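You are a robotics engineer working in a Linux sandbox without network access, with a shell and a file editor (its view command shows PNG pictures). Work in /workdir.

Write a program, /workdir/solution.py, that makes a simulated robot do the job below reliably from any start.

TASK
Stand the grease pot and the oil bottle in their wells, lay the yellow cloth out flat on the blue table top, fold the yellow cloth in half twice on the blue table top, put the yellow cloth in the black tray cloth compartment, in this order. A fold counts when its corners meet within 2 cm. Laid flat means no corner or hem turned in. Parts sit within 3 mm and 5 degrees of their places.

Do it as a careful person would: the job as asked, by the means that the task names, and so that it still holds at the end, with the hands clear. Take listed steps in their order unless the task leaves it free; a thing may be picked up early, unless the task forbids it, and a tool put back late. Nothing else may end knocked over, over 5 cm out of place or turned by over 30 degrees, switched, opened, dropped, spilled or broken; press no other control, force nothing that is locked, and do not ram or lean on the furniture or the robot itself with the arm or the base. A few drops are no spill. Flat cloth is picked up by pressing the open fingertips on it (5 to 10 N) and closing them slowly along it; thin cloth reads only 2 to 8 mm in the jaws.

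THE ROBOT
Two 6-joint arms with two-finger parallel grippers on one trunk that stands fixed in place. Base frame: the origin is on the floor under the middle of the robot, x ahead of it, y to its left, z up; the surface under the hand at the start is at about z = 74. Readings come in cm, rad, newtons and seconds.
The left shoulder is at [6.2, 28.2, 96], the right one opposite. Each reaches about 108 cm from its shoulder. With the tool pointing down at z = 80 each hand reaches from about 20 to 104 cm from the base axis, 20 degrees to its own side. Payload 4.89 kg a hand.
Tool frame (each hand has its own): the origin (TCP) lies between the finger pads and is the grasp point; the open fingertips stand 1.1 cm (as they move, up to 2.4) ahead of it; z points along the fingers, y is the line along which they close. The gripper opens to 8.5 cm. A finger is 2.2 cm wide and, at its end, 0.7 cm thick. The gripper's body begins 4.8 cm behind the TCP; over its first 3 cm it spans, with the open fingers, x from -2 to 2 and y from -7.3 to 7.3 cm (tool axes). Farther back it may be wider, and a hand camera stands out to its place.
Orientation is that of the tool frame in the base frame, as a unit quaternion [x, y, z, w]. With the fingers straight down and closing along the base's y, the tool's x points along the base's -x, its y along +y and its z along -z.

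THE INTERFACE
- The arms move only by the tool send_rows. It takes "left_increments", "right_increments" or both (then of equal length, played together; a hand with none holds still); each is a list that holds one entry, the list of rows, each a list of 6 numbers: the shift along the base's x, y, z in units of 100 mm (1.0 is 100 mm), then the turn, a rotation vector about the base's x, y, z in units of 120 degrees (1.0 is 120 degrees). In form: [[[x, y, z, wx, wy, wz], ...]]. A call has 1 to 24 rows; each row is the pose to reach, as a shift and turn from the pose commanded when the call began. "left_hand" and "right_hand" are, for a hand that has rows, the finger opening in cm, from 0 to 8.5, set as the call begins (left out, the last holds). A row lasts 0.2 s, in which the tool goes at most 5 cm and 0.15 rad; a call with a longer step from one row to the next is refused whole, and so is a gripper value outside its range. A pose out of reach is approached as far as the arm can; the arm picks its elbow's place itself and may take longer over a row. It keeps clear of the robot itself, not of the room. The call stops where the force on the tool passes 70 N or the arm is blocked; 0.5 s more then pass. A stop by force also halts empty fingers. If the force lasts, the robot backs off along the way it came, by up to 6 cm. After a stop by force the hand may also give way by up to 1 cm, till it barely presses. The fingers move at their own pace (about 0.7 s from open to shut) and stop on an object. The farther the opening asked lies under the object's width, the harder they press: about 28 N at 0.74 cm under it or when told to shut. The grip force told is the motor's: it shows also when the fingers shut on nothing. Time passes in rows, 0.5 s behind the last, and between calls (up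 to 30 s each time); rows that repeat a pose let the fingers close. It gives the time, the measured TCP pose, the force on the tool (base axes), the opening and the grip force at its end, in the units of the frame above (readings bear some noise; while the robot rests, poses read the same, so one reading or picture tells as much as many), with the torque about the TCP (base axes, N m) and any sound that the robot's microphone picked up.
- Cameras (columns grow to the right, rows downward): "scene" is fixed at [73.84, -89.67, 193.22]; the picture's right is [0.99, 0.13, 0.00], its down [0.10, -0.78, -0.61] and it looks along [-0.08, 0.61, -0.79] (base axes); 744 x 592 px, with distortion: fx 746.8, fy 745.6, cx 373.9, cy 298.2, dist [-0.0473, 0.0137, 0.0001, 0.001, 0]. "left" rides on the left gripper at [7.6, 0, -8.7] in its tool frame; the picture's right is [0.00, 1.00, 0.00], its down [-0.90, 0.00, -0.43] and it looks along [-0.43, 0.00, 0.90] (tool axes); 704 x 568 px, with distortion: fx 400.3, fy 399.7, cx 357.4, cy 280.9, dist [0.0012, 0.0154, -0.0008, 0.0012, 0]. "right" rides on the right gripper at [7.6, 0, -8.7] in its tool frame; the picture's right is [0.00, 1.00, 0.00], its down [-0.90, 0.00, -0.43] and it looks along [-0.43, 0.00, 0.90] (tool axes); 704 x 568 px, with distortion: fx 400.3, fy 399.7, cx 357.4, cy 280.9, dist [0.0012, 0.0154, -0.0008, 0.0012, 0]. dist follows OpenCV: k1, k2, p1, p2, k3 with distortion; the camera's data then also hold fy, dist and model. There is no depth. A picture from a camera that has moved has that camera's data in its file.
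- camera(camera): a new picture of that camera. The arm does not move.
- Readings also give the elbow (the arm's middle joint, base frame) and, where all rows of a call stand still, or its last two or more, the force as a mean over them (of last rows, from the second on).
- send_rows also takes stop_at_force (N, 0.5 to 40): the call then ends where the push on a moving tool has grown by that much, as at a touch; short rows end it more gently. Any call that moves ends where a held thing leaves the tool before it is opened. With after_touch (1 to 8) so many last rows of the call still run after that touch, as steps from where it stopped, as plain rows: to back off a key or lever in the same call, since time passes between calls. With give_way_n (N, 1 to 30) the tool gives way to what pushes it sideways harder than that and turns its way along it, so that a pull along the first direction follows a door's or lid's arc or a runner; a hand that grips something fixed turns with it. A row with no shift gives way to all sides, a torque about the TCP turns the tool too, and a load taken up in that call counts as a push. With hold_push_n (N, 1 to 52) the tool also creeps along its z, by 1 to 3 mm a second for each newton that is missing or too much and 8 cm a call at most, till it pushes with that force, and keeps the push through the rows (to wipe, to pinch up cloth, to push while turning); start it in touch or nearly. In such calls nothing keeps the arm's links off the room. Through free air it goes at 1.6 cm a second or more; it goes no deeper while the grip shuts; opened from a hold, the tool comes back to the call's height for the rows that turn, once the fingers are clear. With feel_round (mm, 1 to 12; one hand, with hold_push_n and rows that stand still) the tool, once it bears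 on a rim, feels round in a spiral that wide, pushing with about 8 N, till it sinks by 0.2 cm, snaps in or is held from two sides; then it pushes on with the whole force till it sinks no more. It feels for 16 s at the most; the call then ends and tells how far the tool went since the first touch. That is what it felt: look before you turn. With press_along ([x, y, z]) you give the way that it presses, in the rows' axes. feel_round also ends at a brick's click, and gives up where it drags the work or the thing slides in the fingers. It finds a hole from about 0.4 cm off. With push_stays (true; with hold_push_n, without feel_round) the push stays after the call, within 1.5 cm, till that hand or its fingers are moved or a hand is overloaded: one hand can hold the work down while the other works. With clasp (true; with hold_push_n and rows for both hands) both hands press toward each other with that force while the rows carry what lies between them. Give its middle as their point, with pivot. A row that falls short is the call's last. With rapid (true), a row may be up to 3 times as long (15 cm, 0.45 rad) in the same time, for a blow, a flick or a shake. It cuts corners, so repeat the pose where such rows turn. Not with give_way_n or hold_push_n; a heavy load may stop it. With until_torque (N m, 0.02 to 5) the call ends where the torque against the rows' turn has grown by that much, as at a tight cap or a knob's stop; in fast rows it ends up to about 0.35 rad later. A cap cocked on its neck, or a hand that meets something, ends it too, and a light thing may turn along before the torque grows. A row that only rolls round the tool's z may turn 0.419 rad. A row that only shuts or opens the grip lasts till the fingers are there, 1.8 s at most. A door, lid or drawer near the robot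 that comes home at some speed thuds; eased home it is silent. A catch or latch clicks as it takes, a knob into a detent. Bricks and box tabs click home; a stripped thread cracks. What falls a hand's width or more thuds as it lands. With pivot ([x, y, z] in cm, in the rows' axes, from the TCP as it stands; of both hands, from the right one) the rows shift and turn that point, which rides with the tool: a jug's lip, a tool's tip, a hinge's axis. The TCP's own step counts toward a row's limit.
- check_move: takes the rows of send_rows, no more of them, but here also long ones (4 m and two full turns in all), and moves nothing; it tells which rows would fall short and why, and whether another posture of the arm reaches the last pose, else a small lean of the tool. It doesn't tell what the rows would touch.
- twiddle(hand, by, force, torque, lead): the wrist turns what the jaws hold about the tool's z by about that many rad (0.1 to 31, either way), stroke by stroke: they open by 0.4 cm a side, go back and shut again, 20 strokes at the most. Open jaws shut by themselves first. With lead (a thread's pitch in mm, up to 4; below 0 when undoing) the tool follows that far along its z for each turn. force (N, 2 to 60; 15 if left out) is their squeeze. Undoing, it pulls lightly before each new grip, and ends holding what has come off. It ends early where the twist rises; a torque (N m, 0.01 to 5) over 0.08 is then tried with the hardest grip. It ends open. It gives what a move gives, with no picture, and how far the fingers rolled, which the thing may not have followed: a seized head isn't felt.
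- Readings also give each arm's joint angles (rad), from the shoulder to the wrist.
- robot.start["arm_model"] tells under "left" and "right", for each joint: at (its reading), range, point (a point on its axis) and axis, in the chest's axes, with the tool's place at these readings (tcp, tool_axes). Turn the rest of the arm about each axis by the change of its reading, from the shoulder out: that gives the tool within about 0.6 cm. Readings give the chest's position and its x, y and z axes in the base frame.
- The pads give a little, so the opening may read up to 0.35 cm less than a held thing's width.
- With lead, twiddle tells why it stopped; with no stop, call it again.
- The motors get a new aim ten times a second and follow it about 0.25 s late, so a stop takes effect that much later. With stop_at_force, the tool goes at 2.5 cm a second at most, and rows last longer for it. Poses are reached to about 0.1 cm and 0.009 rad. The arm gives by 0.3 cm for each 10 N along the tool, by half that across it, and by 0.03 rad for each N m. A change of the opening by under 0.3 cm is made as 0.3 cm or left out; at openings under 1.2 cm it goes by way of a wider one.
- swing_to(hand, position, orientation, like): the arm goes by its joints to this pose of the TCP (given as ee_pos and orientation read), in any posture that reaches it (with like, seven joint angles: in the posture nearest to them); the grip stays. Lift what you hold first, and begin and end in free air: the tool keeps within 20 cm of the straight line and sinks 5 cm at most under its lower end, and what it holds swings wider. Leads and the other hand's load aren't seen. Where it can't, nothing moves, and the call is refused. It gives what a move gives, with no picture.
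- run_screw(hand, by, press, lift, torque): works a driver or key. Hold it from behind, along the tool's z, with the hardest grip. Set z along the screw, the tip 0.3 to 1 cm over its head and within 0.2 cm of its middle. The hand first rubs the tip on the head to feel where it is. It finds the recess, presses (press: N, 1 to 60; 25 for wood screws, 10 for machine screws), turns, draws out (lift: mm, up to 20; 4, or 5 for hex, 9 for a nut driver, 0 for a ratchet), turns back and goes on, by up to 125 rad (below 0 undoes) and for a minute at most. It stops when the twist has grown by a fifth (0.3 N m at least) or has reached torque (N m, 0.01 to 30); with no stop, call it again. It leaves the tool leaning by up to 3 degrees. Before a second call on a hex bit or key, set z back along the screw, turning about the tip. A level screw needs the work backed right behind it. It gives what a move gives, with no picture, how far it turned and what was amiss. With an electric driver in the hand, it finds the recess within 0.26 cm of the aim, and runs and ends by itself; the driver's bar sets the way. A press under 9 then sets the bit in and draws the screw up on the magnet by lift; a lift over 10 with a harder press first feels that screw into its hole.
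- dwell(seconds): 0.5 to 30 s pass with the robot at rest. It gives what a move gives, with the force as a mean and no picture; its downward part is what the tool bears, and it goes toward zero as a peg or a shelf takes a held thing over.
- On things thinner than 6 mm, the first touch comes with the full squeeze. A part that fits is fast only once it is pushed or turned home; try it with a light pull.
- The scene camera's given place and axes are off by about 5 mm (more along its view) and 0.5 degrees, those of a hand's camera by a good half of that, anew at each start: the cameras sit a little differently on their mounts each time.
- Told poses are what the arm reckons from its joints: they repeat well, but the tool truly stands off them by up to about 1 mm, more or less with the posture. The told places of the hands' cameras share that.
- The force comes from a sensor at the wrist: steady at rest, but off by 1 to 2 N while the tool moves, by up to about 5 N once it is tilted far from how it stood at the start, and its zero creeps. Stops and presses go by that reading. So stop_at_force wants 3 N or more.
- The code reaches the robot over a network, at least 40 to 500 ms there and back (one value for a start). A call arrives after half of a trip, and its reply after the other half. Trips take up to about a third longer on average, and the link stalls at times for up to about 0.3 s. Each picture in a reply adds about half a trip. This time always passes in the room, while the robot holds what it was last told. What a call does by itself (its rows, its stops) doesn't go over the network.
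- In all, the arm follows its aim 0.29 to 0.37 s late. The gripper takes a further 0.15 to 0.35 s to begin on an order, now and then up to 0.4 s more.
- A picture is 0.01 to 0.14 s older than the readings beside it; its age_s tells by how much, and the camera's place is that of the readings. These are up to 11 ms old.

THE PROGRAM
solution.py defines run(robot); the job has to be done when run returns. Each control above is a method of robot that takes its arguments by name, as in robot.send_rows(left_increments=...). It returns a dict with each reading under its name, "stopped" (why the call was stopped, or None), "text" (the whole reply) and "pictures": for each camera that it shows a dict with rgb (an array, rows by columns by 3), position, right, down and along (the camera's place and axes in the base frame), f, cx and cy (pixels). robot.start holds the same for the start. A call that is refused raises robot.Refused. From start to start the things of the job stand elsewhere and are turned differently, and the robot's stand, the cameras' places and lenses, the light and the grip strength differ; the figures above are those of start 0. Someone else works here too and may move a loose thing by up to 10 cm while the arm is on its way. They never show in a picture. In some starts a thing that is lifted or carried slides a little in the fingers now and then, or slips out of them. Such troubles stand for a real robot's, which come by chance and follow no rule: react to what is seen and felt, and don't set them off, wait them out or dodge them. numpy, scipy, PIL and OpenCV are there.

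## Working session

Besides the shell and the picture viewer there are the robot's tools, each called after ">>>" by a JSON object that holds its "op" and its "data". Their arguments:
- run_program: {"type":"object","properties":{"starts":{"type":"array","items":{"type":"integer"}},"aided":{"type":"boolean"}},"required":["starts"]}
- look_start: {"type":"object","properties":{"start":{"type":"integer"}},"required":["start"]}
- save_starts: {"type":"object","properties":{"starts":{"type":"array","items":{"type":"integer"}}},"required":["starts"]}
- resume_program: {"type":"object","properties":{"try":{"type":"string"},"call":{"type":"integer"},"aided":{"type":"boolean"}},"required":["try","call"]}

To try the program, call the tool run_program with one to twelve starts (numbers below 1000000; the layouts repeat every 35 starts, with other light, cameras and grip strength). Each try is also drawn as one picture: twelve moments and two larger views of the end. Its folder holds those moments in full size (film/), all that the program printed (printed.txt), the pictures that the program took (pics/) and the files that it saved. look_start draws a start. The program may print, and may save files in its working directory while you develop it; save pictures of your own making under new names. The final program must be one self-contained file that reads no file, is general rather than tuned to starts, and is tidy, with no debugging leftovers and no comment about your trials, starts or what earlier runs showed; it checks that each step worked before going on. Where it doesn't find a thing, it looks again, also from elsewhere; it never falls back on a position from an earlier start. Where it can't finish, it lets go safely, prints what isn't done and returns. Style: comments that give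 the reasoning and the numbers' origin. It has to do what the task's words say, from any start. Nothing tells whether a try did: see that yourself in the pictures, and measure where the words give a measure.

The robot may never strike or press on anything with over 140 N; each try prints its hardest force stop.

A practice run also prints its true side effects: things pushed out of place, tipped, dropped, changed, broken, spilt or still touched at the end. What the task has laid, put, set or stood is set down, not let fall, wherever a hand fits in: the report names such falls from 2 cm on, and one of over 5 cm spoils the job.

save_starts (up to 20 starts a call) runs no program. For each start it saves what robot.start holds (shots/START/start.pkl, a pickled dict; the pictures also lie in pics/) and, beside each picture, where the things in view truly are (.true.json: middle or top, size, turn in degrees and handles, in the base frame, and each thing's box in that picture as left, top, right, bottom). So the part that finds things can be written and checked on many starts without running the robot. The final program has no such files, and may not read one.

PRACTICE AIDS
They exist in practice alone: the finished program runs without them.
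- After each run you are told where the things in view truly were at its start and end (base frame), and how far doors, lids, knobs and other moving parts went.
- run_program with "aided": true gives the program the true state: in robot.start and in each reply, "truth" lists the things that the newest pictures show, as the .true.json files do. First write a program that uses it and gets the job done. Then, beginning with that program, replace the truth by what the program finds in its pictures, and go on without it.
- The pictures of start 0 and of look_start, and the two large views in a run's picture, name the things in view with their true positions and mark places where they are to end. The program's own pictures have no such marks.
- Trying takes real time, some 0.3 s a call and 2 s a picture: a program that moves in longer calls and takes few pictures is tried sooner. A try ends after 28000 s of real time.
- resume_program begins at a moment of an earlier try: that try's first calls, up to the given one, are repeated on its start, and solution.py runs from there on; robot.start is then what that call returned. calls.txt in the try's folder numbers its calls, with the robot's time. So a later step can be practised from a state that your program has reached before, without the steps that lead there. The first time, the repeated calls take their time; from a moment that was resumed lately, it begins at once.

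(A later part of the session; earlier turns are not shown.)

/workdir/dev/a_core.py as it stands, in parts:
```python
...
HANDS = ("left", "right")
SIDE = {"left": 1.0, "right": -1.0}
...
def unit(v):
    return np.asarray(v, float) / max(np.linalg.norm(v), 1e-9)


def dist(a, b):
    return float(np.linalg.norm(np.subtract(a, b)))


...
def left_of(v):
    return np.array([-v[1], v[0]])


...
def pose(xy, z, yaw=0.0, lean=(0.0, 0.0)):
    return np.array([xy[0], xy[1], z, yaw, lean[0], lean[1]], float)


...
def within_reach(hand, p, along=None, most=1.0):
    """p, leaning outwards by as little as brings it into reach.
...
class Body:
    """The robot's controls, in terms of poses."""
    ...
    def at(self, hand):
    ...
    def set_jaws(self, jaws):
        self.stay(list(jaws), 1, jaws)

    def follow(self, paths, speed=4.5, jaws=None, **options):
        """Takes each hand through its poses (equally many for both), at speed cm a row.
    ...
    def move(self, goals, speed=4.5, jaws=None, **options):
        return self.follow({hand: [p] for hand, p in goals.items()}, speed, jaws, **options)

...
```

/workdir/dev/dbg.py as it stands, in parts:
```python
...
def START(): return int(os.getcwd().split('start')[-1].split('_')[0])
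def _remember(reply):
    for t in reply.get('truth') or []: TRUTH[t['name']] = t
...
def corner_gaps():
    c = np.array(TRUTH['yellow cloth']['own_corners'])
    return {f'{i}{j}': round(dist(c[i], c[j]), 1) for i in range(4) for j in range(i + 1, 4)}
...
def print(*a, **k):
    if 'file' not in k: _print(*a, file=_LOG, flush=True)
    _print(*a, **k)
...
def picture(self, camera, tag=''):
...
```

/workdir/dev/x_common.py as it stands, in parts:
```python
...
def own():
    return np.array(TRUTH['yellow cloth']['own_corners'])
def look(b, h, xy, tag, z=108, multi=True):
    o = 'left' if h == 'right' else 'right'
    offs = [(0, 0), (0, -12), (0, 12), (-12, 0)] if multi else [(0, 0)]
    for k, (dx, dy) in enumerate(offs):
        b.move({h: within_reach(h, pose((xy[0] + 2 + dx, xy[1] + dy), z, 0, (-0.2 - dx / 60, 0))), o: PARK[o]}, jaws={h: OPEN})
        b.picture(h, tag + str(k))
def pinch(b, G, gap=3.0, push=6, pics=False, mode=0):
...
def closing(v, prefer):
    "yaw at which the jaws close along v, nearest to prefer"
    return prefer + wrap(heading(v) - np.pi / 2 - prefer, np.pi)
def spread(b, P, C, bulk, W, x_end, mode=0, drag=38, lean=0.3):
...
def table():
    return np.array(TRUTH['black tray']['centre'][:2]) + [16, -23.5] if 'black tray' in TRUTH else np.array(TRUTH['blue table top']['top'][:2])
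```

View /workdir/tmp/m.jpg

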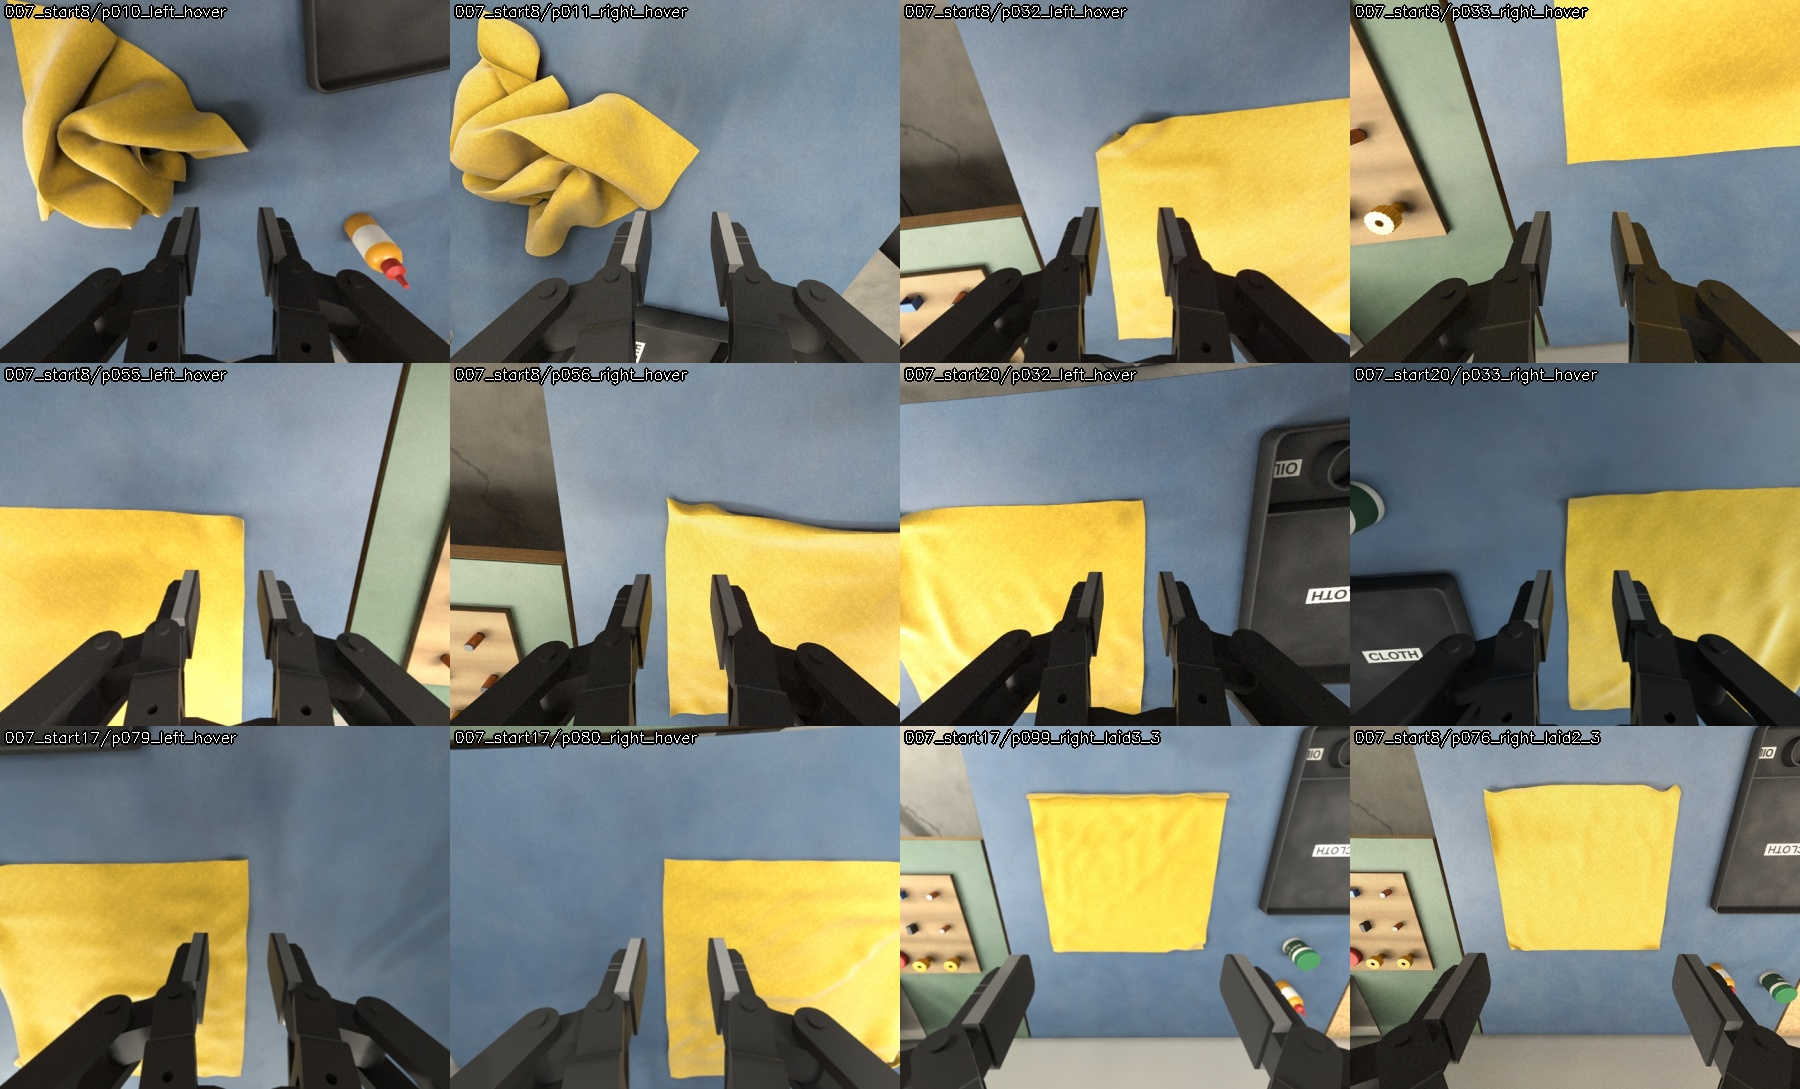

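```bash
cd /workdir; tail -n2 runs/007_start17/log.txt | cut -c1-60; grep "t=" runs/007_start17/log.txt | tail -1 | cut -c1-60
cat >> dev/x_common.py <<'E'
def tips(idx):
    "for corners idx: height and how far each is short of the place where the flat cloth would have it"
    c = own(); out = []
    for k in idx:
        nb = [j for j in ((k + 1) % 4, (k + 3) % 4) if j not in idx][0]
        out.append((round(c[k, 2] - 74.1, 1), round(dist(c[k, :2], c[nb, :2]), 1)))
    return out, round(dist(c[idx[0], :2], c[idx[1], :2]), 1), TRUTH['yellow cloth']['lies_open']
def relay(b, W, x_end, far=True, gap=2.2, depth=1.7, side=1.4, height=1.0, lean=0.3, slack=0.8, iron=0):
    c = own(); order = np.argsort(c[:, 0]); idx = list(order[2:] if far else order[:2])
    idx.sort(key=lambda k: -c[k, 1]); m = c[:, :2].mean(0)
    e = unit(c[idx[0], :2] - c[idx[1], :2]); n = left_of(e) * np.sign(left_of(e) @ (m - c[idx[0], :2]))
    G = {}
    for h, k in zip(HANDS, idx):
        y = closing(n, -SIDE[h] * 1.57)
        G[h] = pose(c[k, :2] - SIDE[h] * side * e + (depth - gap / 2) * n, Z, y)
    pinch(b, G, gap=gap, mode=2, push=5)
    d = dist(G['left'][:2], G['right'][:2])
    def both(x, z, w, lean=0.0):
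        return {h: within_reach(h, pose((x, W + SIDE[h] * w / 2), z, -SIDE[h] * 1.57, (lean, 0)), along=X) for h in HANDS}
    w = d - slack; xs = x_end + 38; x0 = G['left'][0]
    Q = [both(x0 + n[0] * 3, Z + 8, w), both(x0 + n[0] * 8, Z + 25, w), both(xs - 3, Z + 35, w), both(xs, Z + 33, w)]
    b.follow({h: [p[h] for p in Q] for h in HANDS}, speed=3)
    Q = [both(xs - 5, Z + 27, w, 0.15), both(x_end + 6, Z + 3 + height, w, lean), both(x_end, Z + height, w, lean)]
    b.follow({h: [p[h] for p in Q] for h in HANDS}, speed=2.5)
    b.picture('right', 'held'); print('  held', tips(idx))
    P = {h: b.at(h) for h in HANDS}
    b.set_jaws({h: 2.0 for h in HANDS})
    b.follow({h: [P[h] + [-3, 0, 0.7, 0, 0, 0], P[h] + [-3, 0, 5, 0, 0, 0], pose(P[h][:2] + [2, 0], Z + 7, P[h][3])] for h in HANDS}, speed=2)
    for h in HANDS: b.picture(h, 'released')
    print('  released', tips(idx))
    c = own()
    if iron:
        b.set_jaws({h: 0 for h in HANDS})
        paths = {}
        for h, k in zip(HANDS, idx):
            q = c[k, :2]; y = -SIDE[h] * 1.57
            if iron == 1:   # level stroke outwards, just over the cloth
                a = q + [4, -SIDE[h] * 0.9]; z = q + [-2.5, -SIDE[h] * 0.9]
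                paths[h] = [pose(a, Z + 3, y), pose(a, Z + 0.35, y), pose(z, Z + 0.35, y), pose(z, Z + 4, y)]
            elif iron == 2:  # slanting down onto the tip
                a = q + [2.5, -SIDE[h] * 0.9]; z = q + [-0.4, -SIDE[h] * 0.9]
                paths[h] = [pose(a, Z + 3, y), pose(a, Z + 1.4, y), pose(z + [0.4, 0], Z + 0.5, y), pose(z, Z + 0.0, y), pose(z, Z + 0.0, y), pose(z, Z + 4, y)]
            else:  # diagonal stroke, the hands pull against each other
                a = q + [3, -SIDE[h] * 7]; z = q + [-1.2, SIDE[h] * 1.5]
                paths[h] = [pose(a, Z + 3, y), pose(a, Z + 0.3, y), pose(z, Z + 0.3, y), pose(z, Z + 4, y)]
        b.move({h: p[0] for h, p in paths.items()})
        b.follow({h: p[1:] for h, p in paths.items()}, speed=0.7)
        b.move({h: pose(c[k, :2], Z + 7, -SIDE[h] * 1.57) for h, k in zip(HANDS, idx)}, jaws={h: 3 for h in HANDS})
        for h in HANDS: b.picture(h, 'ironed')
        print('  ironed', iron, tips(idx), 'shift', np.round((own() - c)[[k for k in range(4) if k not in idx], 0], 1))
E
cat > dev/e5.py <<'E'
def run(robot):
    b = Body(robot); _remember(robot.start)
    tab = table(); W = tab[1] - 10; x_end = 46
    c = own(); m = np.array(TRUTH['yellow cloth']['centre'][:2])
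    C = [unit(m - c[k, :2]) for k in (3, 2)]; P = [c[k, :2] + 1.2 * u for k, u in zip((3, 2), C)]
    spread(b, P, C, m, W, x_end, mode=2)
    look(b, 'right', (x_end + 15, W), 'first', multi=False); print(TRUTH['yellow cloth']['lies_open'], corner_gaps())
    v = START() // 35
    V = [dict(height=1.0, lean=0.3), dict(height=2.5, lean=0.3), dict(height=1.0, lean=0.7), dict(height=2.5, lean=0.7),
         dict(height=2.0, lean=0.6, gap=3.0, depth=2.5), dict(height=2.0, lean=0.6, gap=1.8, depth=1.2), dict(height=2.0, lean=0.6, slack=2.0), dict(height=2.0, lean=0.6, slack=0.0)]
    for it in range(3):
        kw = dict(V[(v + 3 * it) % 8], iron=1 + (v + it) % 3, far=not (it == 2 and v % 2))
        print(it, kw)
        relay(b, W, x_end, **kw)
        look(b, 'right', (x_end + 15, W), f'laid{it}_', multi=False); print(f'  #{_N[0]}', TRUTH['yellow cloth']['lies_open'], corner_gaps())
E
cat dev/a_core.py dev/dbg.py dev/x_common.py dev/e5.py > solution.py
```

```text
   #99 PIC right laid3_3 ([[43.4, 2.4, 75.2], [43.3, -29.1, 
#99 0.97 {'01': 31.5, '02': 43.1, '03': 29.0, '12': 29.7, '1
   #98 [  411] t=179.7 n=4 {'right': 8.5}  r [49.02, -13.43,
```

>>> {"op": "run_program", "data": {"starts": [8,43,78,113,148,183,218,253], "aided": true}}

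```text
start 8: the program ran to its end; ended at 124 s after 84 calls; force stops 0; side effects: none; picture: runs/008_start8/film.png
truly, at the start (base frame, cm): grease pot middle [80.8, 28.7, 76.7], turned -154.0 degrees; oil bottle middle [78.1, 16.1, 78.2], turned 113.0 degrees; yellow cloth middle [65.0, -6.3, 76.1], its own corners [[70.3, -15.7, 75.8], [66.1, -4.8, 74.1], [67.4, 5.9, 74.5], [52.6, -9.9, 74.1]], 25% lying open; blue table top top [64.8, -1.3, 74.0], turned 90.0 degrees; black tray cloth compartment top [52.0, 22.2, 74.4], turned 90.0 degrees; brown carton right bottom flap middle [38.3, 75.0, 74.5], turned to -0.0 degrees (shut 90.0, open 0.0); brown carton back bottom flap middle [37.9, 78.0, 75.1], turned to 0.0 degrees (shut 90.0, open 0.0); red tape gun middle [50.2, 54.4, 76.9], turned 10.0 degrees; brown carton back wall middle [46.8, 78.0, 75.1], turned to 178.0 degrees (shut 90.0, open 0.0); brown carton back top flap middle [55.7, 78.0, 75.1], turned to 0.0 degrees (shut 90.0, open 0.0); order label middle [69.3, 72.0, 81.5], turned -90.0 degrees; brown carton front bottom flap middle [37.9, 94.0, 74.2], turned to 0.0 degrees (shut 90.0, open 0.0); brown carton left bottom flap middle [38.3, 97.0, 74.8], turned to 0.0 degrees (shut 90.0, open 0.0); copper choke middle [66.5, -48.5, 75.8], turned -90.0 degrees; copper choke middle [59.5, -48.5, 75.8], turned -90.0 degrees; thumb nut middle [74.0, -48.5, 76.3], turned -90.0 degrees
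truly, at the end (base frame, cm): grease pot middle [80.8, 28.7, 76.7], turned -154.0 degrees; oil bottle middle [78.1, 16.1, 78.2], turned 113.0 degrees; yellow cloth middle [55.3, 4.0, 74.9], its own corners [[60.3, -0.5, 74.5], [35.7, 7.9, 75.0], [60.9, -1.4, 74.4], [63.4, -0.7, 74.1]], 45% lying open; blue table top top [64.8, -1.3, 74.0], turned 90.0 degrees; black tray cloth compartment top [52.0, 22.2, 74.4], turned 90.0 degrees; red tape gun middle [50.2, 54.4, 76.9], turned 10.0 degrees; black tray middle [48.8, 22.2, 75.5], turned -90.0 degrees
truly, parts that move: brown carton right bottom flap turns from 90 (shut) to 0 (open) degrees: -0 at the start, -0 to -0 on the way, -0 at the end; brown carton back bottom flap turns from 90 (shut) to 0 (open) degrees: 0 at the start, 0 to 0 on the way, 0 at the end; brown carton back wall turns from 90 (shut) to 0 (open) degrees: 178 at the start, 178 to 178 on the way, 178 at the end; brown carton back top flap turns from 90 (shut) to 0 (open) degrees: 0 at the start, 0 to 0 on the way, 0 at the end; brown carton front bottom flap turns from 90 (shut) to 0 (open) degrees: 0 at the start, 0 to 0 on the way, 0 at the end; brown carton left bottom flap turns from 90 (shut) to 0 (open) degrees: 0 at the start, 0 to 0 on the way, 0 at the end
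  pinch 2 [(0.17, 42.7, np.float64(9.2)), (0.19, 42.7, np.float64(5.3))] 11.0
  TAUT 29.9 19.4 [0.17, 0.19]
0.98 {'01': 30.9, '02': 44.8, '03': 30.1, '12': 31.1, '13': 41.7, '23': 30.3}
0 {'height': 1.0, 'lean': 0.3, 'iron': 1, 'far': True}
  pinch 2 [(0.17, 42.9, np.float64(9.2)), (0.0, 32.0, np.float64(4.5))] 43.4
  held ([(np.float64(1.8), 30.0), (np.float64(0.7), 8.5)], 28.4, 0.42)
  released ([(np.float64(1.8), 30.6), (np.float64(0.7), 8.5)], 29.1, 0.42)
  ironed 1 ([(np.float64(9.7), 27.9), (np.float64(0.4), 4.0)], 26.5, 0.43) shift [-6.6 -2.1]
  #38 0.45 {'01': 26.0, '02': 1.1, '03': 3.1, '12': 26.9, '13': 29.0, '23': 2.6}
1 {'height': 2.5, 'lean': 0.7, 'iron': 2, 'far': True}
  pinch 2 [(0.0, 34.7, np.float64(-0.4)), (0.0, 34.4, np.float64(0.2))] 82.8
  held ([(np.float64(0.0), 3.1), (np.float64(0.3), 26.9)], 2.6, 0.45)
  released ([(np.float64(0.0), 3.1), (np.float64(0.3), 26.9)], 2.6, 0.45)
  ironed 2 ([(np.float64(0.0), 3.1), (np.float64(0.3), 26.9)], 2.6, 0.45) shift [0. 0.]
  #61 0.45 {'01': 26.0, '02': 1.1, '03': 3.1, '12': 26.9, '13': 29.0, '23': 2.6}
2 {'height': 2.0, 'lean': 0.6, 'slack': 2.0, 'iron': 3, 'far': True}
  pinch 2 [(0.0, 34.4, np.float64(-0.3)), (0.0, 34.9, np.float64(0.5))] 108.0
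  held ([(np.float64(0.0), 3.1), (np.float64(0.3), 26.9)], 2.6, 0.45)
  released ([(np.float64(0.0), 3.1), (np.float64(0.3), 26.9)], 2.6, 0.45)
  ironed 3 ([(np.float64(0.0), 3.1), (np.float64(0.3), 26.9)], 2.6, 0.45) shift [0. 0.]
  #84 0.45 {'01': 26.0, '02': 1.1, '03': 3.1, '12': 26.9, '13': 29.0, '23': 2.6}

start 43: the program ran to its end; ended at 132 s after 84 calls; force stops 0; side effects: none; picture: runs/008_start43/film.png
truly, at the start (base frame, cm): grease pot middle [80.8, 28.7, 76.7], turned -154.0 degrees; oil bottle middle [78.1, 16.1, 78.2], turned 113.0 degrees; yellow cloth middle [65.0, -6.3, 76.1], its own corners [[70.3, -15.7, 75.8], [66.1, -4.8, 74.1], [67.4, 5.9, 74.5], [52.6, -9.9, 74.1]], 25% lying open; blue table top top [64.8, -1.3, 74.0], turned 90.0 degrees; black tray cloth compartment top [52.0, 22.2, 74.4], turned 90.0 degrees; black tray middle [48.8, 22.2, 75.5], turned -90.0 degrees; red tape gun middle [50.2, 54.4, 76.9], turned 10.0 degrees
truly, at the end (base frame, cm): grease pot middle [80.8, 28.7, 76.7], turned -154.0 degrees; oil bottle middle [78.1, 16.1, 78.2], turned 113.0 degrees; yellow cloth middle [61.4, -3.5, 74.8], its own corners [[60.2, -4.6, 75.2], [44.1, 3.7, 74.1], [73.7, 13.2, 74.2], [61.2, -6.7, 74.1]], 55% lying open; blue table top top [64.8, -1.3, 74.0], turned 90.0 degrees; black tray cloth compartment top [52.0, 22.2, 74.4], turned 90.0 degrees; red tape gun middle [50.2, 54.4, 76.9], turned 10.0 degrees; black tray middle [48.8, 22.2, 75.5], turned -90.0 degrees
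  pinch 2 [(0.16, 24.0, np.float64(6.2)), (0.23, 23.8, np.float64(6.0))] 9.5
  TAUT 30.9 19.5 [0.16, 0.23]
0.99 {'01': 31.0, '02': 45.0, '03': 30.4, '12': 31.2, '13': 42.0, '23': 30.5}
0 {'height': 2.5, 'lean': 0.3, 'iron': 2, 'far': True}
  pinch 2 [(0.29, 23.7, np.float64(9.4)), (0.0, 19.6, np.float64(4.1))] 41.9
  held ([(np.float64(3.3), 30.6), (np.float64(2.8), 11.0)], 27.4, 0.45)
  released ([(np.float64(0.8), 31.4), (np.float64(2.8), 11.0)], 28.2, 0.46)
  ironed 2 ([(np.float64(0.4), 31.5), (np.float64(3.1), 10.6)], 27.4, 0.45) shift [0. 0.]
  #39 0.45 {'01': 27.5, '02': 11.5, '03': 11.0, '12': 31.5, '13': 22.3, '23': 21.1}
1 {'height': 2.0, 'lean': 0.6, 'gap': 3.0, 'depth': 2.5, 'iron': 3, 'far': True}
  pinch 2 [(0.0, 19.1, np.float64(-0.1)), (0.0, 19.5, np.float64(0.8))] 75.5
  held ([(np.float64(0.3), 21.1), (np.float64(3.1), 27.4)], 11.1, 0.45)
  released ([(np.float64(0.3), 21.1), (np.float64(3.1), 27.4)], 11.1, 0.45)
  ironed 3 ([(np.float64(0.3), 21.1), (np.float64(3.1), 27.4)], 11.1, 0.45) shift [0. 0.]
  #61 0.45 {'01': 27.5, '02': 11.5, '03': 11.0, '12': 31.5, '13': 22.3, '23': 21.1}
2 {'height': 2.0, 'lean': 0.6, 'slack': 0.0, 'iron': 1, 'far': False}
  pinch 2 [(0.0, 19.5, np.float64(6.4)), (0.12, 23.8, np.float64(5.3))] 104.1
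  held ([(np.float64(0.0), 31.2), (np.float64(0.0), 2.3)], 20.8, 0.55)
  released ([(np.float64(0.0), 31.2), (np.float64(0.0), 2.3)], 20.8, 0.55)
  ironed 1 ([(np.float64(0.0), 31.1), (np.float64(0.0), 2.3)], 20.0, 0.55) shift [-3.1  0. ]
  #84 0.55 {'01': 18.1, '02': 22.4, '03': 2.6, '12': 31.1, '13': 20.0, '23': 23.5}

start 78: the program ran to its end; ended at 114 s after 82 calls; force stops 0; side effects: none; picture: runs/008_start78/film.png
truly, at the start (base frame, cm): grease pot middle [80.8, 28.7, 76.7], turned -154.0 degrees; oil bottle middle [78.1, 16.1, 78.2], turned 113.0 degrees; yellow cloth middle [65.0, -6.2, 76.1], its own corners [[70.4, -15.7, 75.8], [66.1, -4.8, 74.1], [67.4, 5.9, 74.5], [52.6, -9.9, 74.1]], 25% lying open; blue table top top [64.8, -1.3, 74.0], turned 90.0 degrees; black tray cloth compartment top [52.0, 22.2, 74.4], turned 90.0 degrees; black tray middle [48.8, 22.2, 75.5], turned -90.0 degrees; red tape gun middle [50.2, 54.4, 76.9], turned 10.0 degrees
truly, at the end (base frame, cm): grease pot middle [80.8, 28.7, 76.7], turned -154.0 degrees; oil bottle middle [78.1, 16.1, 78.2], turned 113.0 degrees; yellow cloth middle [65.5, 3.6, 75.2], its own corners [[72.8, 10.4, 76.5], [45.1, 3.5, 74.7], [73.7, 15.8, 74.3], [62.7, -3.5, 74.1]], 40% lying open; blue table top top [64.8, -1.3, 74.0], turned 90.0 degrees; black tray cloth compartment top [52.0, 22.2, 74.4], turned 90.0 degrees; red tape gun middle [50.2, 54.4, 76.9], turned 10.0 degrees; black tray middle [48.8, 22.2, 75.5], turned -90.0 degrees
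  pinch 2 [(0.17, 37.3, np.float64(7.3)), (0.24, 38.0, np.float64(5.6))] 9.5
  TAUT 30.2 19.5 [0.17, 0.24]
0.98 {'01': 31.0, '02': 44.9, '03': 30.4, '12': 31.0, '13': 41.6, '23': 30.1}
0 {'height': 1.0, 'lean': 0.7, 'iron': 3, 'far': True}
  pinch 2 [(0.17, 38.1, np.float64(4.6)), (0.0, 30.6, np.float64(4.7))] 41.5
  held ([(np.float64(1.9), 31.0), (np.float64(2.7), 17.0)], 28.3, 0.4)
  released ([(np.float64(0.6), 31.1), (np.float64(2.4), 17.2)], 28.5, 0.4)
  ironed 3 ([(np.float64(0.6), 31.1), (np.float64(2.4), 17.2)], 28.5, 0.4) shift [0. 0.]
  #38 0.4 {'01': 28.6, '02': 5.9, '03': 17.3, '12': 31.1, '13': 19.0, '23': 22.2}
1 {'height': 2.0, 'lean': 0.6, 'gap': 1.8, 'depth': 1.2, 'iron': 1, 'far': True}
  pinch 2 [(0.0, 30.7, np.float64(-0.1)), (0.0, 29.9, np.float64(0.2))] 76.3
  held ([(np.float64(0.2), 22.2), (np.float64(2.4), 28.5)], 5.5, 0.4)
  released ([(np.float64(0.2), 22.2), (np.float64(2.4), 28.5)], 5.5, 0.4)
  ironed 1 ([(np.float64(0.2), 22.2), (np.float64(2.4), 28.5)], 5.5, 0.4) shift [0. 0.]
  #60 0.4 {'01': 28.6, '02': 5.9, '03': 17.3, '12': 31.1, '13': 19.0, '23': 22.2}
2 {'height': 1.0, 'lean': 0.3, 'iron': 2, 'far': True}
  pinch 2 [(0.0, 30.3, np.float64(0.1)), (0.0, 28.9, np.float64(-0.1))] 100.1
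  held ([(np.float64(0.2), 22.2), (np.float64(2.4), 28.5)], 5.5, 0.4)
  released ([(np.float64(0.2), 22.2), (np.float64(2.4), 28.5)], 5.5, 0.4)
  ironed 2 ([(np.float64(0.2), 22.2), (np.float64(2.4), 28.5)], 5.5, 0.4) shift [0. 0.]
  #82 0.4 {'01': 28.6, '02': 5.9, '03': 17.3, '12': 31.1, '13': 19.0, '23': 22.2}

start 113: the program ran to its end; ended at 158 s after 83 calls; force stops 1, the hardest at 70 N; side effects: none; picture: runs/008_start113/film.png
truly, at the start (base frame, cm): grease pot middle [80.8, 28.7, 76.7], turned -154.0 degrees; oil bottle middle [78.1, 16.1, 78.2], turned 113.0 degrees; yellow cloth middle [65.0, -6.3, 76.1], its own corners [[70.3, -15.7, 75.8], [66.1, -4.8, 74.1], [67.4, 5.9, 74.5], [52.6, -9.9, 74.1]], 25% lying open; blue table top top [64.8, -1.3, 74.0], turned 90.0 degrees; black tray cloth compartment top [52.0, 22.2, 74.4], turned 90.0 degrees; red tape gun middle [50.2, 54.4, 76.9], turned 10.0 degrees; black tray middle [48.8, 22.2, 75.5], turned -90.0 degrees; order label middle [69.3, 72.0, 81.5], turned -90.0 degrees; copper choke middle [59.5, -48.5, 75.8], turned -90.0 degrees
truly, at the end (base frame, cm): grease pot middle [80.8, 28.7, 76.7], turned -154.0 degrees; oil bottle middle [78.1, 16.1, 78.2], turned 113.0 degrees; yellow cloth middle [56.9, -0.2, 74.7], its own corners [[63.7, -1.4, 74.3], [38.3, 11.3, 74.6], [59.8, -8.7, 74.7], [61.9, -6.9, 74.1]], 41% lying open; blue table top top [64.8, -1.3, 74.0], turned 90.0 degrees; black tray cloth compartment top [52.0, 22.6, 74.4], turned 89.0 degrees; red tape gun middle [50.2, 54.4, 76.9], turned 10.0 degrees; black tray middle [48.7, 22.7, 75.5], turned -91.0 degrees
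  pinch 2 [(0.15, 23.4, np.float64(6.1)), (0.22, 22.8, np.float64(7.0))] 11.0
  TAUT 30.3 19.4 [0.15, 0.22]
0.98 {'01': 30.9, '02': 45.0, '03': 30.2, '12': 31.2, '13': 41.7, '23': 30.3}
0 {'height': 2.5, 'lean': 0.7, 'iron': 1, 'far': True}
  pinch 2 [(0.15, 22.8, np.float64(5.1)), (0.0, 18.4, np.float64(4.6))] 47.7
  held ([(np.float64(3.4), 30.4), (np.float64(1.3), 11.0)], 29.1, 0.36)
  released ([(np.float64(1.6), 30.6), (np.float64(1.3), 11.1)], 29.5, 0.36)
  ironed 1 ([(np.float64(8.9), 28.6), (np.float64(1.1), 7.4)], 27.0, 0.4) shift [-6.5 -0.8]
  #38 0.43 {'01': 28.8, '02': 7.4, '03': 6.8, '12': 30.5, '13': 30.0, '23': 1.2}
1 {'height': 2.0, 'lean': 0.6, 'slack': 2.0, 'iron': 2, 'far': True}
  pinch 2 [(0.0, 18.6, np.float64(0.6)), (0.0, 17.3, np.float64(0.2))] 89.0
  held ([(np.float64(0.3), 28.8), (np.float64(0.9), 0.8)], 7.4, 0.43)
  released ([(np.float64(0.3), 28.8), (np.float64(0.9), 0.8)], 7.4, 0.43)
  ironed 2 ([(np.float64(0.3), 28.8), (np.float64(0.9), 0.8)], 7.4, 0.43) shift [0. 0.]
  #60 0.43 {'01': 28.8, '02': 7.4, '03': 6.8, '12': 30.5, '13': 30.0, '23': 1.2}
2 {'height': 2.5, 'lean': 0.3, 'iron': 3, 'far': False}
  pinch 2 [(0.0, 18.7, np.float64(0.7)), (0.0, 18.8, np.float64(0.7))] 119.9
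  held ([(np.float64(0.9), 30.5), (np.float64(0.0), 6.7)], 30.0, 0.43)
  released ([(np.float64(0.9), 30.5), (np.float64(0.0), 6.7)], 30.0, 0.43)
  ironed 3 ([(np.float64(0.5), 29.4), (np.float64(0.0), 5.8)], 29.8, 0.41) shift [-1.8 -5.2]
  #83 0.41 {'01': 28.4, '02': 8.3, '03': 5.8, '12': 29.4, '13': 29.8, '23': 2.8}

start 148: the program ran to its end; ended at 146 s after 83 calls; force stops 0; side effects: none; picture: runs/008_start148/film.png
truly, at the start (base frame, cm): grease pot middle [80.8, 28.7, 76.7], turned -154.0 degrees; oil bottle middle [78.1, 16.1, 78.2], turned 113.0 degrees; yellow cloth middle [65.0, -6.3, 76.1], its own corners [[70.3, -15.7, 75.8], [66.1, -4.8, 74.1], [67.4, 5.9, 74.5], [52.6, -9.9, 74.1]], 25% lying open; blue table top top [64.8, -1.3, 74.0], turned 90.0 degrees; black tray cloth compartment top [52.0, 22.2, 74.4], turned 90.0 degrees; black tray middle [48.8, 22.2, 75.5], turned -90.0 degrees; red tape gun middle [50.2, 54.4, 76.9], turned 10.0 degrees
truly, at the end (base frame, cm): grease pot middle [80.8, 28.7, 76.7], turned -154.0 degrees; oil bottle middle [78.1, 16.1, 78.2], turned 113.0 degrees; yellow cloth middle [61.1, -12.1, 74.1], its own corners [[76.2, -28.6, 74.1], [77.2, 3.1, 74.5], [45.6, 3.8, 74.1], [44.6, -26.9, 74.1]], 100% lying open; blue table top top [64.8, -1.3, 74.0], turned 90.0 degrees; black tray cloth compartment top [52.0, 22.2, 74.4], turned 90.0 degrees; red tape gun middle [50.2, 54.4, 76.9], turned 10.0 degrees; black tray middle [48.8, 22.2, 75.5], turned -90.0 degrees
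  pinch 2 [(0.15, 24.0, np.float64(5.5)), (0.25, 23.3, np.float64(5.7))] 9.7
  TAUT 30.6 19.5 [0.15, 0.25]
0.98 {'01': 31.0, '02': 45.0, '03': 30.3, '12': 31.2, '13': 41.9, '23': 30.3}
0 {'height': 2.0, 'lean': 0.6, 'gap': 3.0, 'depth': 2.5, 'iron': 2, 'far': True}
  pinch 2 [(0.2, 23.6, np.float64(5.5)), (0.25, 24.3, np.float64(6.6))] 42.9
  held ([(np.float64(3.4), 30.3), (np.float64(1.9), 27.7)], 29.5, 0.95)
  released ([(np.float64(0.0), 31.7), (np.float64(1.2), 28.8)], 31.1, 0.97)
  ironed 2 ([(np.float64(0.0), 31.7), (np.float64(1.1), 29.6)], 31.2, 0.98) shift [0. 0.]
  #38 0.98 {'01': 31.2, '02': 44.4, '03': 29.6, '12': 31.7, '13': 42.9, '23': 30.9}
1 {'height': 2.0, 'lean': 0.6, 'slack': 0.0, 'iron': 3, 'far': True}
  pinch 2 [(0.0, 18.4, np.float64(4.3)), (0.47, 3.6, np.float64(4.8))] 81.5
  held ([(np.float64(0.0), 31.6), (np.float64(1.7), 30.0)], 30.5, 1.0)
  released ([(np.float64(0.0), 31.6), (np.float64(1.7), 30.0)], 30.5, 1.0)
  ironed 3 ([(np.float64(0.0), 31.6), (np.float64(1.3), 30.6)], 31.1, 1.0) shift [0. 0.]
  #61 1.0 {'01': 31.5, '02': 44.4, '03': 30.6, '12': 31.6, '13': 43.9, '23': 31.1}
2 {'height': 1.0, 'lean': 0.7, 'iron': 1, 'far': True}
  pinch 2 [(0.28, 23.6, np.float64(7.8)), (0.25, 23.8, np.float64(8.2))] 119.5
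  held ([(np.float64(1.0), 30.7), (np.float64(2.0), 31.3)], 29.5, 0.99)
  released ([(np.float64(0.0), 31.5), (np.float64(0.0), 31.7)], 30.6, 1.0)
  ironed 1 ([(np.float64(0.0), 31.6), (np.float64(0.0), 31.6)], 30.7, 1.0) shift [0. 0.]
  #83 1.0 {'01': 31.7, '02': 44.6, '03': 31.6, '12': 31.6, '13': 44.3, '23': 30.7}

start 183: the program ran to its end; ended at 165 s after 83 calls; force stops 0; side effects: none; picture: runs/008_start183/film.png
truly, at the start (base frame, cm): grease pot middle [80.8, 28.7, 76.7], turned -154.0 degrees; oil bottle middle [78.1, 16.1, 78.2], turned 113.0 degrees; yellow cloth middle [65.0, -6.3, 76.1], its own corners [[70.3, -15.7, 75.8], [66.1, -4.8, 74.1], [67.4, 5.9, 74.5], [52.6, -9.9, 74.1]], 25% lying open; blue table top top [64.8, -1.3, 74.0], turned 90.0 degrees; black tray cloth compartment top [52.0, 22.2, 74.4], turned 90.0 degrees; black tray middle [48.8, 22.2, 75.5], turned -90.0 degrees; red tape gun middle [50.2, 54.4, 76.9], turned 10.0 degrees; copper choke middle [59.5, -48.5, 75.8], turned -90.0 degrees
truly, at the end (base frame, cm): grease pot middle [80.8, 28.7, 76.7], turned -154.0 degrees; oil bottle middle [78.1, 16.1, 78.2], turned 113.0 degrees; yellow cloth middle [52.0, -19.1, 74.7], its own corners [[63.3, -21.7, 77.5], [64.6, -18.1, 74.7], [43.6, 0.0, 74.3], [43.5, -21.4, 74.1]], 38% lying open; blue table top top [64.8, -1.3, 74.0], turned 90.0 degrees; black tray cloth compartment top [52.0, 22.2, 74.4], turned 90.0 degrees; red tape gun middle [50.2, 54.4, 76.9], turned 10.0 degrees; black tray middle [48.8, 22.2, 75.5], turned -90.0 degrees
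  pinch 2 [(0.16, 31.2, np.float64(7.8)), (0.24, 32.1, np.float64(8.1))] 10.6
  TAUT 30.2 19.3 [0.16, 0.24]
0.98 {'01': 30.9, '02': 45.0, '03': 30.2, '12': 31.2, '13': 41.8, '23': 30.4}
0 {'height': 2.0, 'lean': 0.6, 'gap': 1.8, 'depth': 1.2, 'iron': 3, 'far': True}
  pinch 2 [(0.24, 32.3, np.float64(8.5)), (0.0, 25.9, np.float64(6.0))] 45.9
  held ([(np.float64(2.7), 31.1), (np.float64(2.7), 12.2)], 28.0, 0.43)
  released ([(np.float64(0.6), 31.4), (np.float64(2.6), 12.2)], 28.2, 0.44)
  ironed 3 ([(np.float64(0.5), 31.3), (np.float64(2.6), 10.7)], 27.2, 0.45) shift [ 0.1 -0.1]
  #38 0.45 {'01': 27.3, '02': 13.1, '03': 11.0, '12': 31.3, '13': 19.8, '23': 21.6}
1 {'height': 1.0, 'lean': 0.3, 'iron': 1, 'far': True}
  pinch 2 [(0.73, 13.7, np.float64(4.5)), (0.43, 3.4, np.float64(5.8))] 91.9
  held ([(np.float64(1.5), 17.5), (np.float64(1.2), 24.1)], 37.8, 0.56)
  released ([(np.float64(1.2), 18.2), (np.float64(1.2), 24.1)], 38.5, 0.58)
  ironed 1 ([(np.float64(2.1), 21.4), (np.float64(1.1), 30.0)], 41.9, 0.66) shift [-6.4 -1.4]
  #60 0.66 {'01': 30.0, '02': 41.9, '03': 20.7, '12': 30.5, '13': 20.1, '23': 21.4}
2 {'height': 2.5, 'lean': 0.7, 'iron': 2, 'far': False}
  pinch 2 [(0.19, 32.0, np.float64(5.5)), (0.24, 31.8, np.float64(5.6))] 134.5
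  held ([(np.float64(3.2), 26.2), (np.float64(3.7), 19.6)], 19.7, 0.37)
  released ([(np.float64(0.5), 27.4), (np.float64(0.0), 21.1)], 21.3, 0.38)
  ironed 2 ([(np.float64(0.2), 27.7), (np.float64(0.0), 19.8)], 21.4, 0.38) shift [-1.4 -0.9]
  #83 0.38 {'01': 4.7, '02': 29.5, '03': 20.1, '12': 27.7, '13': 21.4, '23': 21.4}

start 218: the program ran to its end; ended at 130 s after 82 calls; force stops 0; side effects: none; picture: runs/008_start218/film.png
truly, at the start (base frame, cm): grease pot middle [80.8, 28.7, 76.7], turned -154.0 degrees; oil bottle middle [78.1, 16.1, 78.2], turned 113.0 degrees; yellow cloth middle [65.0, -6.3, 76.1], its own corners [[70.3, -15.7, 75.8], [66.1, -4.8, 74.1], [67.4, 5.9, 74.5], [52.6, -9.9, 74.1]], 25% lying open; blue table top top [64.8, -1.3, 74.0], turned 90.0 degrees; black tray cloth compartment top [52.0, 22.2, 74.4], turned 90.0 degrees; red tape gun middle [50.2, 54.4, 76.9], turned 10.0 degrees; copper choke middle [66.5, -48.5, 75.8], turned -90.0 degrees; copper choke middle [59.5, -48.5, 75.8], turned -90.0 degrees; thumb nut middle [74.0, -48.5, 76.3], turned -90.0 degrees; order label middle [69.3, 72.0, 81.5], turned -90.0 degrees; black tray middle [48.8, 22.2, 75.5], turned -90.0 degrees; motor brush middle [66.5, -54.7, 75.7], turned -90.0 degrees; thumb nut middle [74.0, -54.5, 76.3], turned -90.0 degrees; brush clip middle [59.5, -54.7, 75.5], turned -90.0 degrees; label feeder middle [71.9, 72.0, 77.7], turned -90.0 degrees
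truly, at the end (base frame, cm): grease pot middle [80.8, 28.7, 76.7], turned -154.0 degrees; oil bottle middle [78.1, 16.1, 78.2], turned 113.0 degrees; yellow cloth middle [62.9, -7.7, 74.9], its own corners [[69.8, -12.9, 74.1], [71.5, -9.0, 75.3], [42.7, -3.9, 74.1], [67.5, -5.2, 77.4]], 37% lying open; blue table top top [64.8, -1.3, 74.0], turned 90.0 degrees; black tray cloth compartment top [52.0, 22.2, 74.4], turned 90.0 degrees; red tape gun middle [50.2, 54.4, 76.9], turned 10.0 degrees; black tray middle [48.8, 22.2, 75.5], turned -90.0 degrees
  pinch 2 [(0.16, 43.8, np.float64(5.5)), (0.19, 43.8, np.float64(8.4))] 9.6
  TAUT 29.9 19.4 [0.16, 0.19]
0.98 {'01': 30.8, '02': 44.9, '03': 30.5, '12': 31.1, '13': 41.9, '23': 30.4}
0 {'height': 2.0, 'lean': 0.6, 'slack': 2.0, 'iron': 1, 'far': True}
  pinch 2 [(0.16, 43.7, np.float64(4.8)), (0.0, 31.8, np.float64(4.5))] 40.9
  held ([(np.float64(2.8), 30.9), (np.float64(0.2), 13.5)], 29.0, 0.41)
  released ([(np.float64(1.1), 31.0), (np.float64(0.1), 13.6)], 29.3, 0.41)
  ironed 1 ([(np.float64(7.8), 29.1), (np.float64(0.4), 12.7)], 28.3, 0.4) shift [-5.  -4.6]
  #38 0.4 {'01': 29.3, '02': 15.3, '03': 12.5, '12': 29.9, '13': 17.4, '23': 19.9}
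1 {'height': 2.5, 'lean': 0.3, 'iron': 2, 'far': True}
  pinch 2 [(0.19, 44.2, np.float64(6.5)), (0.0, 32.0, np.float64(3.8))] 79.2
  held ([(np.float64(3.3), 22.6), (np.float64(0.0), 4.9)], 25.3, 0.34)
  released ([(np.float64(3.3), 23.7), (np.float64(0.0), 4.9)], 26.3, 0.34)
  ironed 2 ([(np.float64(0.0), 24.8), (np.float64(0.0), 4.3)], 28.6, 0.37) shift [-1.1 -0.9]
  #60 0.37 {'01': 4.4, '02': 28.6, '03': 8.7, '12': 29.3, '13': 5.9, '23': 25.1}
2 {'height': 2.0, 'lean': 0.6, 'gap': 3.0, 'depth': 2.5, 'iron': 3, 'far': True}
  pinch 2 [(0.0, 35.6, np.float64(-0.4)), (0.0, 33.4, np.float64(-0.5))] 114.8
  held ([(np.float64(1.2), 29.2), (np.float64(0.0), 8.0)], 4.3, 0.37)
  released ([(np.float64(1.2), 29.2), (np.float64(0.0), 8.0)], 4.3, 0.37)
  ironed 3 ([(np.float64(1.2), 29.2), (np.float64(0.0), 8.0)], 4.3, 0.37) shift [0. 0.]
  #82 0.37 {'01': 4.4, '02': 28.6, '03': 8.7, '12': 29.3, '13': 5.9, '23': 25.1}

start 253: the program ran to its end; ended at 150 s after 83 calls; force stops 0; side effects: none; picture: runs/008_start253/film.png
truly, at the start (base frame, cm): grease pot middle [80.8, 28.7, 76.7], turned -154.0 degrees; oil bottle middle [78.1, 16.1, 78.2], turned 113.0 degrees; yellow cloth middle [65.0, -6.3, 76.1], its own corners [[70.3, -15.7, 75.8], [66.1, -4.8, 74.1], [67.4, 5.9, 74.5], [52.6, -9.9, 74.1]], 25% lying open; blue table top top [64.8, -1.3, 74.0], turned 90.0 degrees; black tray cloth compartment top [52.0, 22.2, 74.4], turned 90.0 degrees; red tape gun middle [50.2, 54.4, 76.9], turned 10.0 degrees; black tray middle [48.8, 22.2, 75.5], turned -90.0 degrees; order label middle [69.3, 72.0, 81.5], turned -90.0 degrees; label feeder middle [71.9, 72.0, 77.7], turned -90.0 degrees; copper choke middle [59.5, -48.5, 75.8], turned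 -90.0 degrees
truly, at the end (base frame, cm): grease pot middle [80.8, 28.7, 76.7], turned -154.0 degrees; oil bottle middle [78.1, 16.1, 78.2], turned 113.0 degrees; yellow cloth middle [57.7, -19.2, 75.0], its own corners [[57.9, -26.0, 76.3], [60.3, -11.1, 74.1], [73.3, -17.0, 74.1], [69.3, -19.3, 75.1]], 35% lying open; blue table top top [64.8, -1.3, 74.0], turned 90.0 degrees; black tray cloth compartment top [52.0, 22.2, 74.4], turned 90.0 degrees; red tape gun middle [50.2, 54.4, 76.9], turned 10.0 degrees; black tray middle [48.8, 22.2, 75.5], turned -90.0 degrees
  pinch 2 [(0.17, 39.1, np.float64(6.0)), (0.21, 38.2, np.float64(6.2))] 10.7
  TAUT 29.9 19.5 [0.17, 0.21]
0.99 {'01': 31.0, '02': 44.9, '03': 30.5, '12': 31.2, '13': 42.0, '23': 30.2}
0 {'height': 2.0, 'lean': 0.6, 'slack': 0.0, 'iron': 2, 'far': True}
  pinch 2 [(0.17, 39.0, np.float64(5.5)), (0.0, 31.3, np.float64(4.8))] 45.0
  held ([(np.float64(2.9), 30.8), (np.float64(2.6), 15.1)], 29.1, 0.28)
  released ([(np.float64(0.9), 30.6), (np.float64(2.6), 15.3)], 29.0, 0.28)
  ironed 2 ([(np.float64(0.5), 30.3), (np.float64(3.0), 15.1)], 28.9, 0.28) shift [-0.3  0. ]
  #38 0.28 {'01': 29.0, '02': 3.9, '03': 15.4, '12': 30.3, '13': 17.0, '23': 17.3}
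1 {'height': 1.0, 'lean': 0.7, 'iron': 3, 'far': True}
  pinch 2 [(0.0, 31.3, np.float64(2.2)), (0.0, 29.4, np.float64(-1.0))] 84.8
  held ([(np.float64(0.0), 17.3), (np.float64(3.0), 28.9)], 2.5, 0.28)
  released ([(np.float64(0.0), 17.3), (np.float64(3.0), 28.9)], 2.5, 0.28)
  ironed 3 ([(np.float64(0.0), 17.3), (np.float64(3.0), 28.9)], 2.5, 0.28) shift [0. 0.]
  #60 0.28 {'01': 29.0, '02': 3.9, '03': 15.4, '12': 30.3, '13': 17.0, '23': 17.3}
2 {'height': 2.0, 'lean': 0.6, 'gap': 1.8, 'depth': 1.2, 'iron': 1, 'far': False}
  pinch 2 [(0.0, 31.4, np.float64(3.2)), (0.1, 38.5, np.float64(5.1))] 116.3
  held ([(np.float64(0.0), 15.0), (np.float64(0.8), 14.0)], 14.5, 0.37)
  released ([(np.float64(0.0), 14.9), (np.float64(0.8), 13.9)], 14.4, 0.37)
  ironed 1 ([(np.float64(0.0), 14.3), (np.float64(1.0), 13.2)], 12.2, 0.35) shift [-0.1 -1.7]
  #83 0.35 {'01': 15.3, '02': 18.0, '03': 13.3, '12': 14.3, '13': 12.2, '23': 4.7}
```

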